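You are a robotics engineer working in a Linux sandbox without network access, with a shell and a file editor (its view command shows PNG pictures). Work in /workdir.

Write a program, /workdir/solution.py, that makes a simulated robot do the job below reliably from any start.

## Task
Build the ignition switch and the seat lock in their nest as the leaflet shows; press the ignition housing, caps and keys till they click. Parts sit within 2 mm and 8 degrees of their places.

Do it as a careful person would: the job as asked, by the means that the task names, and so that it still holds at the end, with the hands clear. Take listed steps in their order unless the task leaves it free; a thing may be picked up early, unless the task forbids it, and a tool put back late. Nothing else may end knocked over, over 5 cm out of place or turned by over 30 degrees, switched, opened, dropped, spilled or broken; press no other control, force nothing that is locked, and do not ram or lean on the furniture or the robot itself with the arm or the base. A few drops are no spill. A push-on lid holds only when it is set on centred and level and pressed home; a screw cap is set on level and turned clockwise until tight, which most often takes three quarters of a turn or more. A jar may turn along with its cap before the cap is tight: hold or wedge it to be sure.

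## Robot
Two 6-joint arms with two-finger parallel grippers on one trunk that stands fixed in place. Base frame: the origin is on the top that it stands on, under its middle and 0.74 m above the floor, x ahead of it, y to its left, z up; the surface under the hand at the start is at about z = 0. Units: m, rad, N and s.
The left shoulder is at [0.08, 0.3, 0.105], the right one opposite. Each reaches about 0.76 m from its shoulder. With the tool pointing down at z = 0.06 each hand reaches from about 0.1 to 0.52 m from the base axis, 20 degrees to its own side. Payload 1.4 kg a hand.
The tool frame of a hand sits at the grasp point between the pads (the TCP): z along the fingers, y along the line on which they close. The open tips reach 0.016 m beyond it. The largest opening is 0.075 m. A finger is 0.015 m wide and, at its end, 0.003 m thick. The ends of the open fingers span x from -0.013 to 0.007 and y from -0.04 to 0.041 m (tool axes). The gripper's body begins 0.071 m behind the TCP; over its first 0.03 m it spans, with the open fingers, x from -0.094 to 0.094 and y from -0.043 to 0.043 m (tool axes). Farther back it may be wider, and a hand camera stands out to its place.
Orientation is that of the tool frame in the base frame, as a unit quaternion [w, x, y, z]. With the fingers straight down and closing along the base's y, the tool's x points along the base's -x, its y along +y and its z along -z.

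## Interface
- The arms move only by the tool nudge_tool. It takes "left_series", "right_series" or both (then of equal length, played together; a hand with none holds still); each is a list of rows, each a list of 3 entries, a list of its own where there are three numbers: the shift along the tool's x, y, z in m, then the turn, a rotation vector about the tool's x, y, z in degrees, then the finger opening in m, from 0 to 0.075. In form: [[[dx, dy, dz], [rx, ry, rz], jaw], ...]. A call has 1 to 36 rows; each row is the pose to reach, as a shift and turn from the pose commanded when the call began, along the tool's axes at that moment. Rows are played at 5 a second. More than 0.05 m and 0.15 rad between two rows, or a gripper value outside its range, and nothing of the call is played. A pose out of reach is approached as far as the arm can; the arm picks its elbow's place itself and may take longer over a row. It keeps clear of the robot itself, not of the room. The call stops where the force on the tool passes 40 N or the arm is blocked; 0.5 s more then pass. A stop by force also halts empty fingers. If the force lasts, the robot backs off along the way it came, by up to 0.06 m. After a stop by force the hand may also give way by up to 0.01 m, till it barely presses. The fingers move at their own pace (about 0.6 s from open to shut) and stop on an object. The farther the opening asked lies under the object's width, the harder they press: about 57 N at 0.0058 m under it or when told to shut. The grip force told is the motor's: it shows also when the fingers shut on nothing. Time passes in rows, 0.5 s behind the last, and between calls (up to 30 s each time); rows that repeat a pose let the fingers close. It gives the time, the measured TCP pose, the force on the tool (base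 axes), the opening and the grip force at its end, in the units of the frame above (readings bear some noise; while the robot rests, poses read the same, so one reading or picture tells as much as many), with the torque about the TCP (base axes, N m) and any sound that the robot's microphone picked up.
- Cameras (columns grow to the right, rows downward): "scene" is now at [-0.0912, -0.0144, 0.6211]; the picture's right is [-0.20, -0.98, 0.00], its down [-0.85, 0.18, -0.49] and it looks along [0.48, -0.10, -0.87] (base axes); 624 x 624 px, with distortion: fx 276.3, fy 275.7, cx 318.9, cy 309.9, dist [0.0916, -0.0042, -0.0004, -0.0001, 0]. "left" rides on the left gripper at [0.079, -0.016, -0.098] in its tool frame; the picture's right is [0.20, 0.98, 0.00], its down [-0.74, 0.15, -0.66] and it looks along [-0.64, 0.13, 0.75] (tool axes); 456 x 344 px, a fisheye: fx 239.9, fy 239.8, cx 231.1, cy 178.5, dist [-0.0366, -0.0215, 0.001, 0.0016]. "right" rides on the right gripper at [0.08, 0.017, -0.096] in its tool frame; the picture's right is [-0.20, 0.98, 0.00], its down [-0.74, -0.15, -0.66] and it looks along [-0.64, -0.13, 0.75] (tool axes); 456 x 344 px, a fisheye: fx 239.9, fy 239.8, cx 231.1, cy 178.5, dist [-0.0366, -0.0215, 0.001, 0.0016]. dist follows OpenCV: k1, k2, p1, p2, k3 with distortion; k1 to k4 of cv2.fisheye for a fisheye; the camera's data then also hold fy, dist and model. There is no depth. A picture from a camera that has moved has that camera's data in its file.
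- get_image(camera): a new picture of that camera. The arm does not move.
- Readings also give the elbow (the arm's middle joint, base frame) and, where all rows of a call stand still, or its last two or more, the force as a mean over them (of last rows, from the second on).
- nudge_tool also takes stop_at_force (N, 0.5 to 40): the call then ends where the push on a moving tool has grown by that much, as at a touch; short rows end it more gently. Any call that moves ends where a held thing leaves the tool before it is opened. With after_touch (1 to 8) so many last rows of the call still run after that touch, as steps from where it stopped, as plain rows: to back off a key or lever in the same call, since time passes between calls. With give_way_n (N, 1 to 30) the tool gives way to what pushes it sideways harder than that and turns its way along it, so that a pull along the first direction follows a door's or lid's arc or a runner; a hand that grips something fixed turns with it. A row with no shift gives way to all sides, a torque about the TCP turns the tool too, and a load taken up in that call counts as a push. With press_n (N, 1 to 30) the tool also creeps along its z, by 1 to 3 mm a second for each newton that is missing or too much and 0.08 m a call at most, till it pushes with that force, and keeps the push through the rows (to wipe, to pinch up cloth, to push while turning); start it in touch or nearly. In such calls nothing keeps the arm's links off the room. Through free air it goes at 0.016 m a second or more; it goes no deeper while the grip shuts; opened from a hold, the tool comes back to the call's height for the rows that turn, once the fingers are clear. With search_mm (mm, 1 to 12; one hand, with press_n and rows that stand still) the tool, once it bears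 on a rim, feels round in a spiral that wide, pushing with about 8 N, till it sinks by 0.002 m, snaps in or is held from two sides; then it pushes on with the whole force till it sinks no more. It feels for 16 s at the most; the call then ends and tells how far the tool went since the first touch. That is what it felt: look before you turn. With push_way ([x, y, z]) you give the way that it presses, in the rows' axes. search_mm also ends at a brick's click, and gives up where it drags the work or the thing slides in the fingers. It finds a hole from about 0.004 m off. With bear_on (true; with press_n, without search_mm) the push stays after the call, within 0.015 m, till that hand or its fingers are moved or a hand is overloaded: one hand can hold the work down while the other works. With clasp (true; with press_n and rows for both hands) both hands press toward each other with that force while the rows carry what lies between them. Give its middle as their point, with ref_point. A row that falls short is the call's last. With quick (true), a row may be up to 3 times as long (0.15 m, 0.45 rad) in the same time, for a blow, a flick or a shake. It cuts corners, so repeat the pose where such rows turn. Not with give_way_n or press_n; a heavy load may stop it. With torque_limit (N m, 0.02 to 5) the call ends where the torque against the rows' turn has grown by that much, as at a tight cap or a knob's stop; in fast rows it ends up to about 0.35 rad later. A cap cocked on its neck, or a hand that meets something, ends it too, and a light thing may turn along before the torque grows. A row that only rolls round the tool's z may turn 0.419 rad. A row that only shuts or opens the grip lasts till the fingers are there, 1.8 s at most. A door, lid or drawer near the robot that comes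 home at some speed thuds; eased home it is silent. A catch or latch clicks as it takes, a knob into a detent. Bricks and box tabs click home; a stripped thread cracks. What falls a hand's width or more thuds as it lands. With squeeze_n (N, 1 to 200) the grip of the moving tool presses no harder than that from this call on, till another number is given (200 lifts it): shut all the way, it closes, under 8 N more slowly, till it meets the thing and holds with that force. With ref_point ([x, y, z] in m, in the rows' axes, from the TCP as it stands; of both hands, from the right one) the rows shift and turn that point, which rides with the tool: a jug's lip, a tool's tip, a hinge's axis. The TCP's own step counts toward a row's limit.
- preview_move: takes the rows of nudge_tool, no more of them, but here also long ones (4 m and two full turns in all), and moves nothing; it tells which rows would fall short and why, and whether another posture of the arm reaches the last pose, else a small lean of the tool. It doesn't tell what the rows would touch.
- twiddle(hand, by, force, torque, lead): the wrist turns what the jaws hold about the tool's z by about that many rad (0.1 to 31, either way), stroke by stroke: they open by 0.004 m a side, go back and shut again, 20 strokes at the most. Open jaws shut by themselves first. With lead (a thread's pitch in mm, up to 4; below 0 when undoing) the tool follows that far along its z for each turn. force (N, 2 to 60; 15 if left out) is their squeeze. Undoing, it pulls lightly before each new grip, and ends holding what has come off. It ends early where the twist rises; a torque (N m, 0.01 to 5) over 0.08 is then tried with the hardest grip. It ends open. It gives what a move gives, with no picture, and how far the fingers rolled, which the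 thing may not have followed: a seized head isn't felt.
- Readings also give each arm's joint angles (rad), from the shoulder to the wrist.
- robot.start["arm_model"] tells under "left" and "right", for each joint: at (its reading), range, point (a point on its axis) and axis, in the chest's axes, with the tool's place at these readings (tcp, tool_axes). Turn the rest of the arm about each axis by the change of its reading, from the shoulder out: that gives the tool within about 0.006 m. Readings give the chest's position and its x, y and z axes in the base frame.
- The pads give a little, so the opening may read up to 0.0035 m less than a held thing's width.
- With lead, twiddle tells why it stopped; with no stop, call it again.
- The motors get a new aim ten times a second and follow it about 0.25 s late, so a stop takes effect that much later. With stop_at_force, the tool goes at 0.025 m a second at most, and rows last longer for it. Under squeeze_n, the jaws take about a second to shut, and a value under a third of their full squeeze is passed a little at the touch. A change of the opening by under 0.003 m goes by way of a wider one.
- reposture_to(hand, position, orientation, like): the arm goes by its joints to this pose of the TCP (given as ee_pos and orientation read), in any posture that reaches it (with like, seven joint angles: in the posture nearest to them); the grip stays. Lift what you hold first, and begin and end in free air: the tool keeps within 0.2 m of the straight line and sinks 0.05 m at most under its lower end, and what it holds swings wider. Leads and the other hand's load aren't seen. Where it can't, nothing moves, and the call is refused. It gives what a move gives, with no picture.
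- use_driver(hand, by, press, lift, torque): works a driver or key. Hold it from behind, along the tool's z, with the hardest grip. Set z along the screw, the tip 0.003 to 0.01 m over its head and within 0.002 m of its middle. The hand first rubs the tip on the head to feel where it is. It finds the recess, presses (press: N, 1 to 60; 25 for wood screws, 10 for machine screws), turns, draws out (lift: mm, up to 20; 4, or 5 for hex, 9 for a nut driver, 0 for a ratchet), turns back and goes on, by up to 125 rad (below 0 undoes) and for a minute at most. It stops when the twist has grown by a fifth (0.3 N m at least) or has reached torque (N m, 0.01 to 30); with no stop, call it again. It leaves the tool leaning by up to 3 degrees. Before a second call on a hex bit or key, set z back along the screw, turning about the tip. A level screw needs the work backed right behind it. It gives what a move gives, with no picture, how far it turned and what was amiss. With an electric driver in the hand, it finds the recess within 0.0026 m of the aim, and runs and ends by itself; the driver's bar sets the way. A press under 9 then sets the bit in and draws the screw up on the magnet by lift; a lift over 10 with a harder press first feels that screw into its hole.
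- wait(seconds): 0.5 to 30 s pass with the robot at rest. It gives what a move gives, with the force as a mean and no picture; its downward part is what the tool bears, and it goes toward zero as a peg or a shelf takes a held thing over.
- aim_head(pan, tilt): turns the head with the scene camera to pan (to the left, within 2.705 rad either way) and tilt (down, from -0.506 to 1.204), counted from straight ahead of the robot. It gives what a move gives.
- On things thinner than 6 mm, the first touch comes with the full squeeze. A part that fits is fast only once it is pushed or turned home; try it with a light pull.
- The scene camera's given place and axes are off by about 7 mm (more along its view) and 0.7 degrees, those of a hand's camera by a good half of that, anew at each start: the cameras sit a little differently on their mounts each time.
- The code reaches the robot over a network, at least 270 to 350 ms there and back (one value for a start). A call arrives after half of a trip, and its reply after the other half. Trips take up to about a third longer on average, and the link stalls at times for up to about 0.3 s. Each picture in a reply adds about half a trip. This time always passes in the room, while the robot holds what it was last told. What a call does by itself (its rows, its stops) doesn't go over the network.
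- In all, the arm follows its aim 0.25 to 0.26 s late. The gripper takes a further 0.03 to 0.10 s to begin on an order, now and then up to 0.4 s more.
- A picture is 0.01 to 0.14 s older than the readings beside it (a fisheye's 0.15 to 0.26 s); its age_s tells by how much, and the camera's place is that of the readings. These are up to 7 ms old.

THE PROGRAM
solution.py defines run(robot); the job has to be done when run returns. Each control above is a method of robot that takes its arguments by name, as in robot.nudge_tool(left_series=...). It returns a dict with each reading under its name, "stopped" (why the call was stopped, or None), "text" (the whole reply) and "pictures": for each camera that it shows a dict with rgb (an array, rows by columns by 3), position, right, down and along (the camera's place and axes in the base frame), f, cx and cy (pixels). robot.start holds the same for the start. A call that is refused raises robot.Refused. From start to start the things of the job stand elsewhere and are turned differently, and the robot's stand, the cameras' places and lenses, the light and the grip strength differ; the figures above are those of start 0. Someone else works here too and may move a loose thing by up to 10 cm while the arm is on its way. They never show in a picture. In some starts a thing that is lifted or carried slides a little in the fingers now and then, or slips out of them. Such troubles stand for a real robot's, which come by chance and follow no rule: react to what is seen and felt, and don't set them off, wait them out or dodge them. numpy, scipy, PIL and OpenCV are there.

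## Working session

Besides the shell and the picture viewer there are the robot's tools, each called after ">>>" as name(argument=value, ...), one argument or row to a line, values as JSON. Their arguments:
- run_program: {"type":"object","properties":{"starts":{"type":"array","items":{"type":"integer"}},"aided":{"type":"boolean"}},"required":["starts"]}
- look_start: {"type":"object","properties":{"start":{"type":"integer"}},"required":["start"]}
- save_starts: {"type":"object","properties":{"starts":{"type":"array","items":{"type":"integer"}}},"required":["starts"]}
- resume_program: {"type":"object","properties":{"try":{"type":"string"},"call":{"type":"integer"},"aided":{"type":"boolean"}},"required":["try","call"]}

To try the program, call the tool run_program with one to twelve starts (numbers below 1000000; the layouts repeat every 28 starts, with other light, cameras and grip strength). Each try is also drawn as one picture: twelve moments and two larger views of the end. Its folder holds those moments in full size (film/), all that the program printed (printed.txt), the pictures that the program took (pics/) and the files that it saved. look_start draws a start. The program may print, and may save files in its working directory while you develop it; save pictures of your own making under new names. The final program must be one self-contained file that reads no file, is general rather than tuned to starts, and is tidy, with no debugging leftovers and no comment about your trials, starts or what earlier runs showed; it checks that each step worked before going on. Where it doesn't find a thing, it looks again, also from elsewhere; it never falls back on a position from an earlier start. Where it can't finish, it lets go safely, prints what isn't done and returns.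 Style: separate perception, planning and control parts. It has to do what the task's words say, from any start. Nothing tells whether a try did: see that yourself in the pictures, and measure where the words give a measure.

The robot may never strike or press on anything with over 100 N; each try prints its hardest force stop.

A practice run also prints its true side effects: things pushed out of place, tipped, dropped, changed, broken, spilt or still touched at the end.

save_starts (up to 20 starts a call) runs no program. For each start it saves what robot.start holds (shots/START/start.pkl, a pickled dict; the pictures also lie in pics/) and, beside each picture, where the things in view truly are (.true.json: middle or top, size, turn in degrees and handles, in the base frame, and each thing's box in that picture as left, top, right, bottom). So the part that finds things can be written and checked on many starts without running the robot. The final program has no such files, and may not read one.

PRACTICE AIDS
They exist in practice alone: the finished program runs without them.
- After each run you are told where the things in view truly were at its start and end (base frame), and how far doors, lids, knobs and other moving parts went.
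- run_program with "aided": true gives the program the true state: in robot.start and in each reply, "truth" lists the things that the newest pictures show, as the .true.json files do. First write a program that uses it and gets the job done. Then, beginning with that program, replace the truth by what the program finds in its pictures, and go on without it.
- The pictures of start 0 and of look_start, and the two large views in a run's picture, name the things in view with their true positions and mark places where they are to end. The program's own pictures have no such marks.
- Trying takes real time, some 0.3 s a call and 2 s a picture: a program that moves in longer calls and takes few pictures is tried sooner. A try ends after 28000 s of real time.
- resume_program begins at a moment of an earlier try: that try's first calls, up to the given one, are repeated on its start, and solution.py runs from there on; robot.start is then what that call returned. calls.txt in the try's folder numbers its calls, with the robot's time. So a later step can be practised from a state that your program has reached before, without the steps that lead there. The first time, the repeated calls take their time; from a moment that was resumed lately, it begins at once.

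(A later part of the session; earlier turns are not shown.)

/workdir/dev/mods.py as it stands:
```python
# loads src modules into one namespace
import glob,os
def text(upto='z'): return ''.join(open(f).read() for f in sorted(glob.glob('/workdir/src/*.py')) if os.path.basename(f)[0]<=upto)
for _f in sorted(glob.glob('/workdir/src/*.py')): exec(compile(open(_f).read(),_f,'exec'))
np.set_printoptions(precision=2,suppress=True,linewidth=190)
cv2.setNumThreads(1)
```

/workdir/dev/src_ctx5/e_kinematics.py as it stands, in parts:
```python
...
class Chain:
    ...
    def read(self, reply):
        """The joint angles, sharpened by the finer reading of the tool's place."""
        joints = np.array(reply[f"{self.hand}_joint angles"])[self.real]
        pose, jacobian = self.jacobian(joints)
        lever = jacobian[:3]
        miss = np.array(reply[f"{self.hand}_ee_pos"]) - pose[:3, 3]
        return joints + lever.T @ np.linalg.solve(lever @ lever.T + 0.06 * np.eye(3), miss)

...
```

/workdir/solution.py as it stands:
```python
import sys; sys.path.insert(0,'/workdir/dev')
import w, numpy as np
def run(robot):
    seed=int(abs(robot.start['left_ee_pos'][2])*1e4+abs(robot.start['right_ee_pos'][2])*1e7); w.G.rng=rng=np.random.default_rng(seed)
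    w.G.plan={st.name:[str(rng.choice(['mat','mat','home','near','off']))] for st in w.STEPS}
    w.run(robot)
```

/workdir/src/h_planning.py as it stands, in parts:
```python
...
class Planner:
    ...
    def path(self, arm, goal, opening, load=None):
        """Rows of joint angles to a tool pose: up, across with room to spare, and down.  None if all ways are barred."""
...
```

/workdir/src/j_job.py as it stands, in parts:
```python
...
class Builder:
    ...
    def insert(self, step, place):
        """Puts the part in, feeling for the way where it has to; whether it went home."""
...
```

```bash
cd /workdir; cat dev/w.py; cat src/d_vision.py
```

```text
# dev wrapper: logs, perception snapshots and checkpoints round the real program
from y import *
import mods,rec,traceback,os,copy as _copy
from rec import Rec
_dbg=None
def log(*a):
    global _dbg
    if _dbg is None: _dbg=open('dbg.txt','w') if '/runs/' in os.getcwd() else sys.stdout
    builtins.print(*a,file=_dbg,flush=True)
rec.print=log
def both(*a): log('!!',*a)
mods.print=both
G=type('G',(),dict(robot=None,nest=None,B=None,snap=None))
def clock(): return G.B.rig.reply.get('clock',0)
def vs(kind,pose,anykind=False):
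    "estimate against the truth: middle xyz mm, yaw, true tilt"
    T=[t for t in (G.robot.truth or []) if t['name'] in KIND and (anykind or KIND[t['name']]==kind)]
    if not T or G.nest is None: return ''
    c=apply(pose,SHAPES[kind].middle); t=min(T,key=lambda t:np.linalg.norm(apply(G.nest,np.array(t['centre']))-c)); e=(c-apply(G.nest,np.array(t['centre'])))/MM
    y=wrap(heading(pose[:,0])/DEG-t['yaw']-90,360/SYMMETRY[kind])
    return '{%serr %s yaw %.0f tilt %.0f/%s}'%('' if KIND[t['name']]==kind else 'IS '+KIND[t['name']]+' ',e.round(1),y,tilt_of(pose)/DEG,t['tilt'])
def meta(v): return dict(n=v.n,stance=v.stance,opening=v.opening,robot=v.robot)
def snap(name,bench,view,args):
    args=[a._replace(arm=None) if isinstance(a,Load) else a for a in args]
    if G.snap: G.snap.write(pickle.dumps((name,bench,meta(view),args,G.robot.truth,G.nest))); G.snap.flush()
def wrapm(cls,name,after=None,before=None):
    f=getattr(cls,name)
    def g(s,*a,**k):
        try: before and before(s,*a,**k)
        except Exception as e: log('HOOK',name,repr(e))
        r=f(s,*a,**k)
        try: after and after(r,s,*a,**k)
        except Exception as e: log('HOOK',name,repr(e))
        return r
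    setattr(cls,name,g)
def _n(r,s,*a): r.n=G.robot.n
wrapm(Rig,'hand_view',_n)
for nm in ('examine','pinpoint','in_hand','in_nest','look_round','as_taken'): wrapm(Bench,nm,before=lambda s,v,*a,nm=nm:snap(nm,s,v,a))
_fp=mods.fit_pose
def fp(*a,**k): G.fit=_fp(*a,**k); G.likes=(getattr(G,'likes',[])+[round(float(G.fit.likeness),2)])[-6:]; return G.fit
mods.fit_pose=fp
_cl=mods.classify
def cl(*a): G.m=_cl(*a); return G.m
mods.classify=cl
top=lambda m:' '.join('%s %.2f'%(k[:6],v.score) for k,v in sorted(m.items(),key=lambda kv:-kv[1].score)[:3])
wrapm(Bench,'examine',lambda r,s,v,sp:log('  examine #%d'%v.n,(sp/MM).round(),'d %.0f'%(np.linalg.norm(v.eye[:2]-sp)/MM),top(G.m),vs(r.kind,r.pose,True) if r else 'BLANK'))
wrapm(Bench,'pinpoint',lambda r,s,v,p:log('  pinpoint #%d'%v.n,r,G.likes[-1],vs(p.kind,p.pose)))
def true_held(k,v,pose):
    T=[t for t in (G.robot.truth or []) if t['name'] in KIND and KIND[t['name']]==k]
    if not T or G.nest is None: return ''
    c=min((apply(G.nest,np.array(t['centre'])) for t in T),key=lambda c:np.linalg.norm(c-pose[:3,3])); return (apply(inverse(v.tool),c)/MM).round(1)
def _ih(r,s,v,l):
    h,k=l.held,l.kind; z=shift(z=HOLDS[k][0].zs[0]*MM)
    log('  in hand #%d'%v.n,G.likes[-1],'SLID open %.1f'%(r.opening/MM) if r.taken is not l.taken else '',(adjoint(frame(h[:3,:3]))@untwist(inverse(h@z)@r.held@z)/U).round(1),vs(k,v.tool@r.held),'T',true_held(k,v,v.tool@r.held))
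wrapm(Bench,'in_hand',_ih)
wrapm(Bench,'in_nest',lambda r,s,v,k,p:log('  in nest #%d'%v.n,'%.2f vis %.2f'%(r.likeness,r.visible),(untwist(inverse(G.step.home)@r.pose)/U).round(1),vs(k,r.pose)))
wrapm(Bench,'sight_fixture',lambda r,s,v,n,*a:log('  sight',n,r,G.likes[-1],(untwist(inverse(s.fixtures[n].pose)@G.fit.pose)/U).round(1)))
wrapm(Bench,'survey',lambda r,s,v:log('survey',list(s.fixtures),len(s.cartons),(np.array(s.spots)/MM).round().astype(int).tolist()))
wrapm(Builder,'look_at',before=lambda s,sp:log(' look at',(sp/MM).round(),'%.0fs'%clock()))
wrapm(Builder,'approach',lambda r,s,st:log(' grip',r[1].arm.hand,'cost %.1f lean %.0f'%(r[1].cost,lean_of(r[0].pose@r[1].grips.poses[r[1].index])/DEG),'> %.0f'%(lean_of(r[1].place.pose@r[1].grips.poses[r[1].index])/DEG),'' if r[1].place.in_nest else 'STOPOVER','%.0fs'%clock()))
def where(s,p): return (untwist(inverse(p.pose)@s.load.arm.pose@s.load.held)/U).round(1) if s.load else None
wrapm(Builder,'align',lambda r,s,st:log(' aligned',where(s,r),'%.0fs'%clock()))
_rs=mods.refine_starts
def rs(views,kind,starts,bodies):
    t0=time.process_time(); r=_rs(views,kind,starts,bodies); log('   candidate %.1f like %.2f room %d'%(r[0].score,r[1],has_room(SHAPES[kind],r[0].pose,bodies)),(apply(r[0].pose,SHAPES[kind].middle)/MM).round(),vs(kind,r[0].pose),'%.0fs'%(time.process_time()-t0)); return r
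mods.refine_starts=rs
def _loc(s,views,*a):
    log('  locate',a[1],[v.n for v in views])
    if G.snap: G.snap.write(pickle.dumps(('locate',s,meta(views[0]),[[meta(v) for v in views],*a],G.robot.truth,G.nest))); G.snap.flush()
wrapm(Bench,'locate',before=_loc)
wrapm(Bench,'as_taken',lambda r,s,v,l:log('  taken #%d open %.1f'%(v.n,l.opening/MM),G.likes[-1],(untwist(inverse(l.held)@r.held)/U).round(1),vs(l.kind,v.tool@r.held)))
wrapm(Builder,'lower',lambda r,s,p:log('  lowered',r,where(s,p)))
wrapm(Builder,'insert',lambda r,s,st,p:log(' inserted',r,where(s,p),'%.0fs'%clock()))
def check(s,tag):
    r=s.rig.robot; s.rig.robot=None; reply=s.rig.reply; s.rig.reply={k:v for k,v in reply.items() if k!='pictures'}
    pickle.dump((s,G.nest,r.n),open('c%d.pkl'%r.n,'wb')); s.rig.robot=r; s.rig.reply=reply; log('==',tag,'call',r.n,'%.0fs'%clock())
def _b(s,st): G.step=st; check(s,st.name)
wrapm(Builder,'build',before=_b)
def _init(r,s,robot): G.B=s
wrapm(Builder,'__init__',_init)
def begin(robot):
    G.robot=Rec(robot); G.snap=open('snap.pk','wb'); return G.robot
def run(robot):
    robot=begin(robot); T=robot.truth
    if T:
        key=max([t['centre'] for t in T if t['name']=='scooter key'],key=lambda c:c[1]); G.nest=inverse(shift(key[0]-.035,key[1]+.229,0))
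    try: mods.run(robot)
    except Exception as e: log(traceback.format_exc()); builtins.print('CRASH',repr(e)[:100])
    log('END %.0fs'%clock())
def restore(robot,f):
    B,G.nest,n=pickle.load(open(f,'rb')); robot=begin(robot); B.rig.robot=robot; robot.n=n; G.B=B; return B

# ---- drop experiments: the jaws are opened by the test rig, to try the recovery
G.plan={}; G.rng=np.random.default_rng(0)
_align=Builder.align
def align(s,st):
    how=G.plan.get(st.name)
    if not how: return _align(s,st)
    how=how.pop(0); arm=s.load.arm; rng=G.rng
    if how=='mat':
        spots=s.planner().free_spots(); here=arm.pose; spot=spots[np.argmin(np.linalg.norm(spots-here[:2,3]*.7,axis=1))]
        goal=frame(here[:3,:3],(*spot,.085))@turn(Y,rng.uniform(35,55)*DEG*rng.choice([-1,1]))
        if not np.isfinite(s.planner().strain(arm,goal[None],.05)[1][0]): goal=frame(here[:3,:3],(*spot,.085))@turn(X,45*DEG)
        s.move(arm,goal)
    else:
        place=Route(s.planner(),st).put(s.load,True)
        if not place.in_nest: G.plan[st.name].insert(0,how); return _align(s,st)
        off={'home':1.5,'near':6,'off':22}[how]*MM; a=rng.uniform(0,7)
        s.move(arm,shift(off*np.cos(a),off*np.sin(a),(how=='off')*.015)@s.tool_at(place,place.depth+14*MM))
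    arm.set_jaw(s.load.width+8*MM); arm.rise(.02); arm.set_jaw(0); log('DROP',how,vs(st.kind,arm.pose@s.load.held))
    raise Trouble('dropped on purpose')
Builder.align=align


# ======================================================================== perception: pictures

def blur(image, sigma):
    return cv2.GaussianBlur(image, (0, 0), sigma).reshape(image.shape)


def sample(image, pixels):
    return cv2.remap(image, pixels.astype(np.float32), None, cv2.INTER_LINEAR)


class View:
    """One picture: its lens, its camera's pose, and its colours as tones against the mat."""

    GLARE = 1.8         # highlights are cut off at this multiple of the mat's colour
    HAND_ROWS = 262     # the gripper's body fills a hand camera's picture below this row

    def __init__(self, picture):
        u, _, vt = np.linalg.svd(np.array([picture["right"], picture["down"], picture["along"]]).T)
        self.pose = frame(u @ vt, picture["position"])
        self.focal = np.array([picture["f"], picture["fy"]])
        self.centre = np.array([picture["cx"], picture["cy"]])
        self.rgb = np.asarray(picture["rgb"], np.float32)
        self.valid = np.ones(self.rgb.shape[:2], np.float32)
        k, angle = picture["dist"], np.linspace(0, 1.15, 600)
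        if picture["model"] == "fisheye":
            radius = angle * np.polyval([k[3], k[2], k[1], k[0], 1], angle ** 2)
            self.valid[self.rgb.max(2) < 3] = 0
            self.valid[self.HAND_ROWS:] = 0
        else:
            angle = angle[angle < 1.0]
            radius = np.tan(angle) * np.polyval([k[4], k[1], k[0], 1], np.tan(angle) ** 2)
        self.lens = angle, radius
        self.fingers, self.robot = [], []
        self.mat = self._mat_colour()
        light = np.minimum(self.rgb / self.mat, self.GLARE) ** 2
        self.tones = np.dstack([(light.mean(2) - 1) / 2, light[..., 0] - light[..., 2]]).astype(np.float32)

    def _mat_colour(self):
        colours = self.rgb[::4, ::4][self.valid[::4, ::4] > 0]
        blueness = (colours[:, 2] - colours[:, 0]) / (colours.sum(1) + 60)
        return np.median(colours[blueness > np.percentile(blueness, 95) - 0.03], axis=0)

    @property
    def eye(self):
        return self.pose[:3, 3]

    def pixels(self, points):
        seen = apply(inverse(self.pose), points)
        off_axis = np.hypot(seen[..., 0], seen[..., 1]) + 1e-12
        radius = np.interp(np.arctan2(off_axis, seen[..., 2]), *self.lens, right=3)
        return seen[..., :2] * (radius / off_axis)[..., None] * self.focal + self.centre

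    def rays(self, pixels):
        flat = (pixels - self.centre) / self.focal
        radius = np.hypot(flat[..., 0], flat[..., 1]) + 1e-12
        angle = np.interp(radius, *self.lens[::-1])
        seen = np.concatenate([flat * (np.sin(angle) / radius)[..., None], np.cos(angle)[..., None]], -1)
        return seen @ self.pose[:3, :3].T

    def on_level(self, pixels, height):
        rays = self.rays(pixels)
        return self.eye + rays * (height - self.eye[2]) / np.minimum(rays[..., 2:], -1e-3)

    def size_of(self, body):
        """How many pixels across the body appears."""
        return np.ptp(self.pixels(apply(body.pose, body.shape.corners)), axis=0).max()

    def shows(self, point, border=0):
        u, v = self.pixels(point)
        rows, columns = self.valid.shape
        return border <= u < columns - border and border <= v < rows - border and self.valid[int(v), int(u)] > 0


class Patch:
    """The part of a view round some points, on a grid of the given step."""

    def __init__(self, view, points, margin, step, hiding=()):
        pixels = view.pixels(points)
        size = np.array(view.valid.shape[::-1])
        self.low = np.clip(pixels.min(0) - margin, -20, size - 10)
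        self.step, self.view = step, view
        high = np.clip(pixels.max(0) + margin, self.low + 12 * step, size + 20)
        self.grid = np.dstack(np.meshgrid(*(np.arange(a, b, step) for a, b in zip(self.low, high))))
        self.rays = view.rays(self.grid).astype(np.float32)
        self.tones = sample(blur(view.tones, 0.45 * step) if step > 1.2 else view.tones, self.grid)
        valid = sample(view.valid, self.grid) > 0.99
        for body in hiding:
            valid &= body.shape.render(body.pose, view.eye, self.rays)[1] < 0
        self.valid = cv2.erode(valid.astype(np.float32), np.ones((2 * int(np.ceil(2 / step)) + 1,) * 2))

    def detail(self, image, sigma):
        """The image less its surroundings, judged from the valid pixels alone."""
        valid = self.valid[..., None]
        return (image - blur(image * valid, sigma) / (blur(valid, sigma) + 1e-3)) * valid


Match = namedtuple("Match", "score pose")
score_of = attrgetter("score")


def best_match(view, shape, poses, reach, hiding=(), across=28):
    """Slides a rendering of each pose over the view by up to reach pixels; the best one.

    The score is 1 for a perfect likeness.  The pose is moved sideways as seen from the camera.
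    """
    points = np.vstack([apply(pose, shape.corners) for pose in poses])
    step = max(0.8, view.size_of(Body(shape, poses[0])) / across)
    model = Patch(view, points, 5 * step, step)
    model.valid[:] = 1
    slack = int(np.ceil(reach / step))
    seen = Patch(view, points, (5 + slack) * step, step, hiding)
    actual = seen.detail(blur(seen.tones, 0.6), 4)
    if any(a < m for a, m in zip(actual.shape, model.tones.shape)):
        return Match(-1, poses[0])
    power = (actual ** 2).sum(2)
    best = Match(-1, poses[0])
    for pose in poses:
        _, face, tones = shape.render(pose, view.eye, model.rays)
        support = cv2.dilate((face >= 0).astype(np.float32), np.ones((5, 5)))
        expected = model.detail(blur(tones, np.hypot(0.6, 0.8 / step)), 4) * support[..., None]
        energy = (expected ** 2).sum(2)
        shared, found, visible = (cv2.matchTemplate(a, b, cv2.TM_CCORR)
                                  for a, b in ((actual, expected), (power, support), (seen.valid, energy)))
        score = 2 * shared / (found + visible + 0.2 * (energy.sum() - visible) + 1e-6)
        _, top, _, where = cv2.minMaxLoc(score)
        if top > best.score:
            middle = apply(pose, shape.middle)
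            ray = view.rays(view.pixels(middle) + seen.low - model.low + np.array(where) * step)
            moved = view.eye + ray * np.linalg.norm(middle - view.eye) - middle
            best = Match(top, frame(origin=moved) @ pose)
    return best


Fit = namedtuple("Fit", "pose information likeness visible")


class Fitter:
    """Fits a shape's pose to a patch, in front of known bodies; each face's tone may differ from its paint."""

    SHARPNESS = 0.8         # blur of the lens, in pixels
    SURROUND = 3.0          # tones are compared with their surroundings over so many grid steps
    PAINT_SPREAD = 0.2
    SHEEN = 0.4             # how much a tone may vary across its face, against the paint's spread
    NOISE = 0.02
    CORRELATION = 12        # so many neighbouring pixels count as one reading

    def __init__(self, patch, backdrop=()):
        self.patch = patch
        self.sigma = np.hypot(0.6, self.SHARPNESS / patch.step)
        self.actual = patch.detail(blur(patch.tones, 0.6), self.SURROUND)
        along_u, along_v = np.gradient(patch.rays, axis=1), np.gradient(patch.rays, axis=0)
        area = (np.cross(along_u, along_v) * patch.rays).sum(2, keepdims=True) + 1e-12
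        self.dual = np.cross(along_v, patch.rays) / area, np.cross(patch.rays, along_u) / area
        size = patch.valid.shape
        self.far_depth, self.far_face = np.full(size, 9, np.float32), np.full(size, -1)
        self.far_tones = np.zeros((*size, 2), np.float32)
        for number, body in enumerate(backdrop, 1):
            depth, face, tones = body.shape.render(body.pose, patch.view.eye, patch.rays)
            nearer = depth < self.far_depth
            self.far_depth[nearer], self.far_tones[nearer] = depth[nearer], tones[nearer]
            self.far_face[nearer] = face[nearer] + 200 * number

    def _layers(self, face):
        """For each face that matters its mask, and for the larger ones two ramps across it."""
        counts = np.bincount(face[self.used] + 1, minlength=2)[1:]
        self.faces = np.argsort(-counts)[:min(30, max(1, (counts >= 3).sum()))]
        masks = (face[..., None] == self.faces).astype(np.float32)
        layers, large = [masks], masks[..., :max(1, min(12, (counts >= 30).sum()))]
        for ramp in np.indices(face.shape, np.float32)[..., None]:
            area = large.sum((0, 1)) + 1e-6
            ramp = (ramp - (ramp * large).sum((0, 1)) / area) * large
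            layers.append(ramp * self.SHEEN / np.sqrt((ramp ** 2).sum((0, 1)) / area + 1))
        return np.dstack(layers)

    def explain(self, shape, pose):
        """Renders the shape and chooses the faces' tones; keeps what the pose step needs."""
        patch = self.patch
        depth, face, tones = shape.render(pose, patch.view.eye, patch.rays)
        self.body = (face >= 0) & (depth < self.far_depth + 0.3 * MM)
        self.depth = np.where(self.body, depth, 9).astype(np.float32)
        covered = cv2.dilate(((face >= 0) & ~self.body).astype(np.float32), np.ones((3, 3)))
        self.used = cv2.dilate(self.body.astype(np.float32), np.ones((5, 5))) * patch.valid > covered
        tones = np.where(self.body[..., None], tones, self.far_tones)
        layers = blur(np.dstack([tones, self._layers(np.where(self.body, face, self.far_face))]), self.sigma)
        detail = patch.detail(layers, self.SURROUND)[self.used]
        actual, self.basis = self.actual[self.used], detail[:, 2:]
        stiffness = np.eye(self.basis.shape[1]) * self.CORRELATION * (self.NOISE / self.PAINT_SPREAD) ** 2
        self.weight = np.ones(len(actual), np.float32)
        for _ in range(2):
            self.inverse = np.linalg.inv((self.basis.T * self.weight) @ self.basis + stiffness)
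            self.repaint = self.inverse @ ((self.basis.T * self.weight) @ (actual - detail[:, :2]))
            self.residual = actual - detail[:, :2] - self.basis @ self.repaint
            error = (self.residual ** 2).sum(1)
            self.noise = np.median(np.append(error, 0)) + self.NOISE ** 2 / 4
            self.weight = 1 / (1 + error / (9 * self.noise))
        self.image = (layers[..., :2] + layers[..., 2:] @ self.repaint).astype(np.float32)
        behind = self.far_tones + (self.far_face[..., None] == self.faces) @ self.repaint[:len(self.faces)]
        self.behind = blur(behind.astype(np.float32), self.sigma)
        self.bare = ((actual - patch.detail(self.behind, self.SURROUND)[self.used]) ** 2).sum() + 1e-6
        self.explained = self.bare - error.sum()

    def credit(self, shape, pose):
        """How much detail the shape explains, less the cost of repainting it."""
        self.explain(shape, pose)
        return self.explained - (self.repaint ** 2).sum() * self.CORRELATION * (self.NOISE / self.PAINT_SPREAD) ** 2

    def gain(self, shape, pose):
        """The credit as a share of all the patch's detail."""
        return self.credit(shape, pose) / ((self.actual ** 2).sum() + 1e-6)

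    def slopes(self, pose):
        """How the used pixels change with a twist of the pose in its own axes."""
        patch = self.patch
        depth = cv2.erode(self.depth, np.ones((5, 5)))[..., None]
        free = 1 - blur(self.body.astype(np.float32), self.sigma)[..., None]
        pull = sum((np.gradient(self.image, axis=axis) - free * np.gradient(self.behind, axis=axis))[..., None]
                   * (dual / depth)[:, :, None] for axis, dual in zip((1, 0), self.dual)) @ pose[:3, :3]
        points = apply(inverse(pose), patch.view.eye + patch.rays * np.minimum(depth, 1))
        slopes = -np.concatenate([pull, np.cross(points[:, :, None], pull)], -1)
        slopes = slopes.reshape(*depth.shape[:2], 12).astype(np.float32)
        return patch.detail(slopes, self.SURROUND)[self.used].reshape(-1, 2, 6)

    def normal_equations(self, slopes):
        matrix, vector = 0, 0
        for channel in range(2):
            weighted = slopes[:, channel].T.astype(float) * self.weight
            coupling = weighted @ self.basis
            matrix += weighted @ slopes[:, channel] - coupling @ self.inverse @ coupling.T
            vector += weighted @ self.residual[:, channel]
        scale = 1 / (self.noise * self.CORRELATION)
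        return matrix * scale, vector * scale


def fit_pose(view, shape, pose, spread, hiding=(), backdrop=(), start=None, across=(30, 70), misfit=np.zeros((6, 6))):
    """Refines a pose that is known to within spread (six numbers, or a covariance, in its own axes).

    The misfit is the covariance of the errors in turn and distance that remain in any picture because the
    shape is not exact; they leave the shape's place in the picture as it is.
    """
    prior = np.linalg.inv(spread if np.ndim(spread) == 2 else np.diag(np.square(spread)))
    found = pose if start is None else start
    for size in across:
        step = max(0.6, view.size_of(Body(shape, found)) / size)
        fitter = Fitter(Patch(view, apply(found, shape.corners), 7 * step, step, hiding), backdrop)
        for _ in range(4):
            fitter.explain(shape, found)
            matrix, vector = fitter.normal_equations(fitter.slopes(found))
            sideways = np.vstack([skew(apply(inverse(found), view.eye) - shape.middle), np.zeros((3, 3))])
            in_place = np.eye(6) - sideways @ np.linalg.pinv(sideways.T @ matrix @ sideways, 1e-9) @ sideways.T @ matrix
            trust = np.linalg.inv(np.eye(6) + matrix @ in_place @ misfit @ in_place.T)
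            matrix, vector = trust @ matrix, trust @ vector
            change = np.linalg.solve(matrix + prior, vector - prior @ untwist(inverse(pose) @ found))
            found = found @ twist(change)
            if change @ (matrix + prior) @ change < 0.5:
                break
    visible = (fitter.body * fitter.patch.valid).sum() / (fitter.body.sum() + 1)
    return Fit(found, matrix, fitter.explained / fitter.bare, visible)
```

```bash
cd /workdir; cat > dev/mk.py <<'E'
# mk.py final|dev : writes solution.py
import sys,glob
if sys.argv[1]=='final': t=''.join(open(f).read() for f in sorted(glob.glob('/workdir/src/*.py')))
else: t="import sys; sys.path.insert(0,'/workdir/dev')\nfrom w import run\n"
open('/workdir/solution.py','w').write(t)
E
cp solution.py dev/stub_drop.py; python dev/mk.py final; head -30 solution.py; python -c "import solution"; ls runs | tail -5
```

```text
"""Builds the scooter's ignition switch and seat lock in their nest.

Lengths are in metres (the drawings of the parts in millimetres), angles in radians.
A pose is a 4 x 4 matrix.  The world frame is that of the nest: its origin lies on the
table under the nest's middle, x points away from the robot and z up.
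"""
from collections import namedtuple
from copy import copy
from functools import cache, cached_property, partial
from itertools import product
from operator import attrgetter

import cv2
import numpy as np
from scipy.optimize import linear_sum_assignment
from scipy.spatial import ConvexHull
from scipy.spatial.transform import Rotation

MM = 1e-3
DEG = np.pi / 180
X, Y, Z = np.eye(3)
HANDS = ("left", "right")
WIDE_OPEN = 75 * MM


# ======================================================================== geometry

def skew(v):
    return np.array([[0, -v[2], v[1]], [v[2], 0, -v[0]], [-v[1], v[0], 0]])

015_start27
015_start9
016_start19
017_start20
017_start21
```

>>> run_program(
  starts=[1009,1010],
)

```text
start 1009: the program ran to its end; ended at 1769 s after 541 calls; force stops 0; side effects: none; picture: runs/018_start1009/film.png
truly, at the start (base frame, m): contact block middle [0.371, -0.154, 0.01], turned -11.0 degrees; seat lock housing middle [0.413, 0.061, 0.015], turned -157.0 degrees; greased barrel middle [0.304, 0.293, 0.017], turned 76.0 degrees; greased barrel middle [0.458, 0.24, 0.017], turned -153.0 degrees; ignition housing middle [0.297, 0.123, 0.015], turned 72.0 degrees; black face cap middle [0.298, 0.202, 0.008], turned -147.0 degrees; silver face cap middle [0.183, 0.077, 0.008], turned -50.0 degrees; scooter key middle [0.333, -0.281, 0.031], turned -90.0 degrees; scooter key middle [0.333, -0.323, 0.031], turned -90.0 degrees; stock carton middle [0.65, 0.43, 0.045], turned -84.0 degrees; leaflet middle [0.592, -0.029, 0.133], turned -99.0 degrees; stock carton middle [0.66, -0.52, 0.045], turned -94.0 degrees
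truly, at the end (base frame, m): contact block middle [0.293, -0.02, 0.016], turned -91.0 degrees; seat lock housing middle [0.301, -0.094, 0.021], turned -90.0 degrees; greased barrel middle [0.298, -0.02, 0.04], turned 90.0 degrees; greased barrel middle [0.499, 0.052, 0.007], turned -7.0 degrees; ignition housing middle [0.298, -0.02, 0.035], turned 91.0 degrees; black face cap middle [0.298, 0.202, 0.008], turned -147.0 degrees; silver face cap middle [0.183, 0.077, 0.008], turned -50.0 degrees; scooter key middle [0.333, -0.281, 0.031], turned -90.0 degrees; scooter key middle [0.333, -0.323, 0.031], turned -90.0 degrees; stock carton middle [0.65, 0.43, 0.045], turned -84.0 degrees
seat lock housing: the seat lock housing does not go home; trying again
seat lock barrel: stopped in row 16 (left hand): the held thing left the tool; the commanded pose is now the measured one; trying again
seat lock barrel: the left arm fell short; trying again
seat lock barrel: stopped in row 24 (left hand): the arm was blocked; the commanded pose is now the measured one; trying again
seat lock barrel: stopped in row 3 (left hand): the arm was blocked; the commanded pose is now the measured one; trying again
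seat lock barrel: stopped in row 4 (left hand): the arm was blocked; the commanded pose is now the measured one; trying again
seat lock barrel: the left arm has no clear way; trying again
seat lock barrel: the left arm fell short; trying again
seat lock barrel: the left arm has no clear way; trying again
seat lock barrel: the right arm fell short; trying again
seat lock barrel: no grip on the barrel can be reached; trying again
seat lock barrel: the right arm has no clear way; trying again
seat lock barrel: the left arm fell short; trying again
the left arm fell short; trying again
the left arm fell short; trying again
the left arm fell short; trying again
seat lock barrel: the right arm fell short; trying again
seat lock barrel: the left arm fell short; trying again
seat lock barrel: the left arm has no clear way; trying again
seat lock barrel: the left arm fell short; trying again
Stopped: the seat lock barrel could not be built in.  Not done: seat lock barrel, black cap, silver cap, ignition key, seat lock key.

start 1010: the program ran to its end; ended at 504 s after 191 calls; force stops 0; side effects: none; picture: runs/018_start1010/film.png
truly, at the start (base frame, m): contact block middle [0.128, -0.039, 0.01], turned 64.0 degrees; seat lock housing middle [0.37, -0.18, 0.015], turned -51.0 degrees; greased barrel middle [0.014, 0.177, 0.017], turned -120.0 degrees; greased barrel middle [0.389, 0.05, 0.017], turned 139.0 degrees; ignition housing middle [0.165, 0.129, 0.015], turned 80.0 degrees; black face cap middle [0.278, -0.111, 0.008], turned -128.0 degrees; silver face cap middle [0.271, 0.152, 0.008], turned 87.0 degrees; scooter key middle [0.283, -0.231, 0.031], turned -90.0 degrees; scooter key middle [0.283, -0.273, 0.031], turned -90.0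 degrees; stock carton middle [0.6, 0.48, 0.045], turned -84.0 degrees; stock carton middle [0.61, -0.47, 0.045], turned -94.0 degrees; leaflet middle [0.549, 0.045, 0.133], turned -85.0 degrees
truly, at the end (base frame, m): contact block middle [0.244, 0.03, 0.016], turned -91.0 degrees; seat lock housing middle [0.251, -0.044, 0.021], turned -91.0 degrees; greased barrel middle [0.101, 0.099, 0.017], turned 15.0 degrees; greased barrel middle [0.248, 0.03, 0.04], turned 92.0 degrees; ignition housing middle [0.248, 0.03, 0.035], turned 91.0 degrees; black face cap middle [0.278, -0.111, 0.008], turned -128.0 degrees; silver face cap middle [0.271, 0.152, 0.008], turned 87.0 degrees; scooter key middle [0.283, -0.231, 0.031], turned -90.0 degrees; scooter key middle [0.283, -0.273, 0.031], turned -90.0 degrees; stock carton middle [0.6, 0.48, 0.045], turned -84.0 degrees; stock carton middle [0.61, -0.47, 0.045], turned -94.0 degrees
seat lock barrel: the left arm fell short; trying again
seat lock barrel: the left arm fell short; trying again
seat lock barrel: the right arm fell short; trying again
seat lock barrel: the left arm has no clear way; trying again
seat lock barrel: the left arm has no clear way; trying again
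seat lock barrel: the left arm has no clear way; trying again
seat lock barrel: the left arm has no clear way; trying again
seat lock barrel: the left arm has no clear way; trying again
seat lock barrel: the left arm has no clear way; trying again
seat lock barrel: the left arm has no clear way; trying again
seat lock barrel: the left arm has no clear way; trying again
seat lock barrel: the left arm has no clear way; trying again
seat lock barrel: the left arm has no clear way; trying again
seat lock barrel: the left arm has no clear way; trying again
seat lock barrel: the left arm has no clear way; trying again
seat lock barrel: the left arm has no clear way; trying again
Stopped: the seat lock barrel could not be built in.  Not done: seat lock barrel, black cap, silver cap, ignition key, seat lock key.
```

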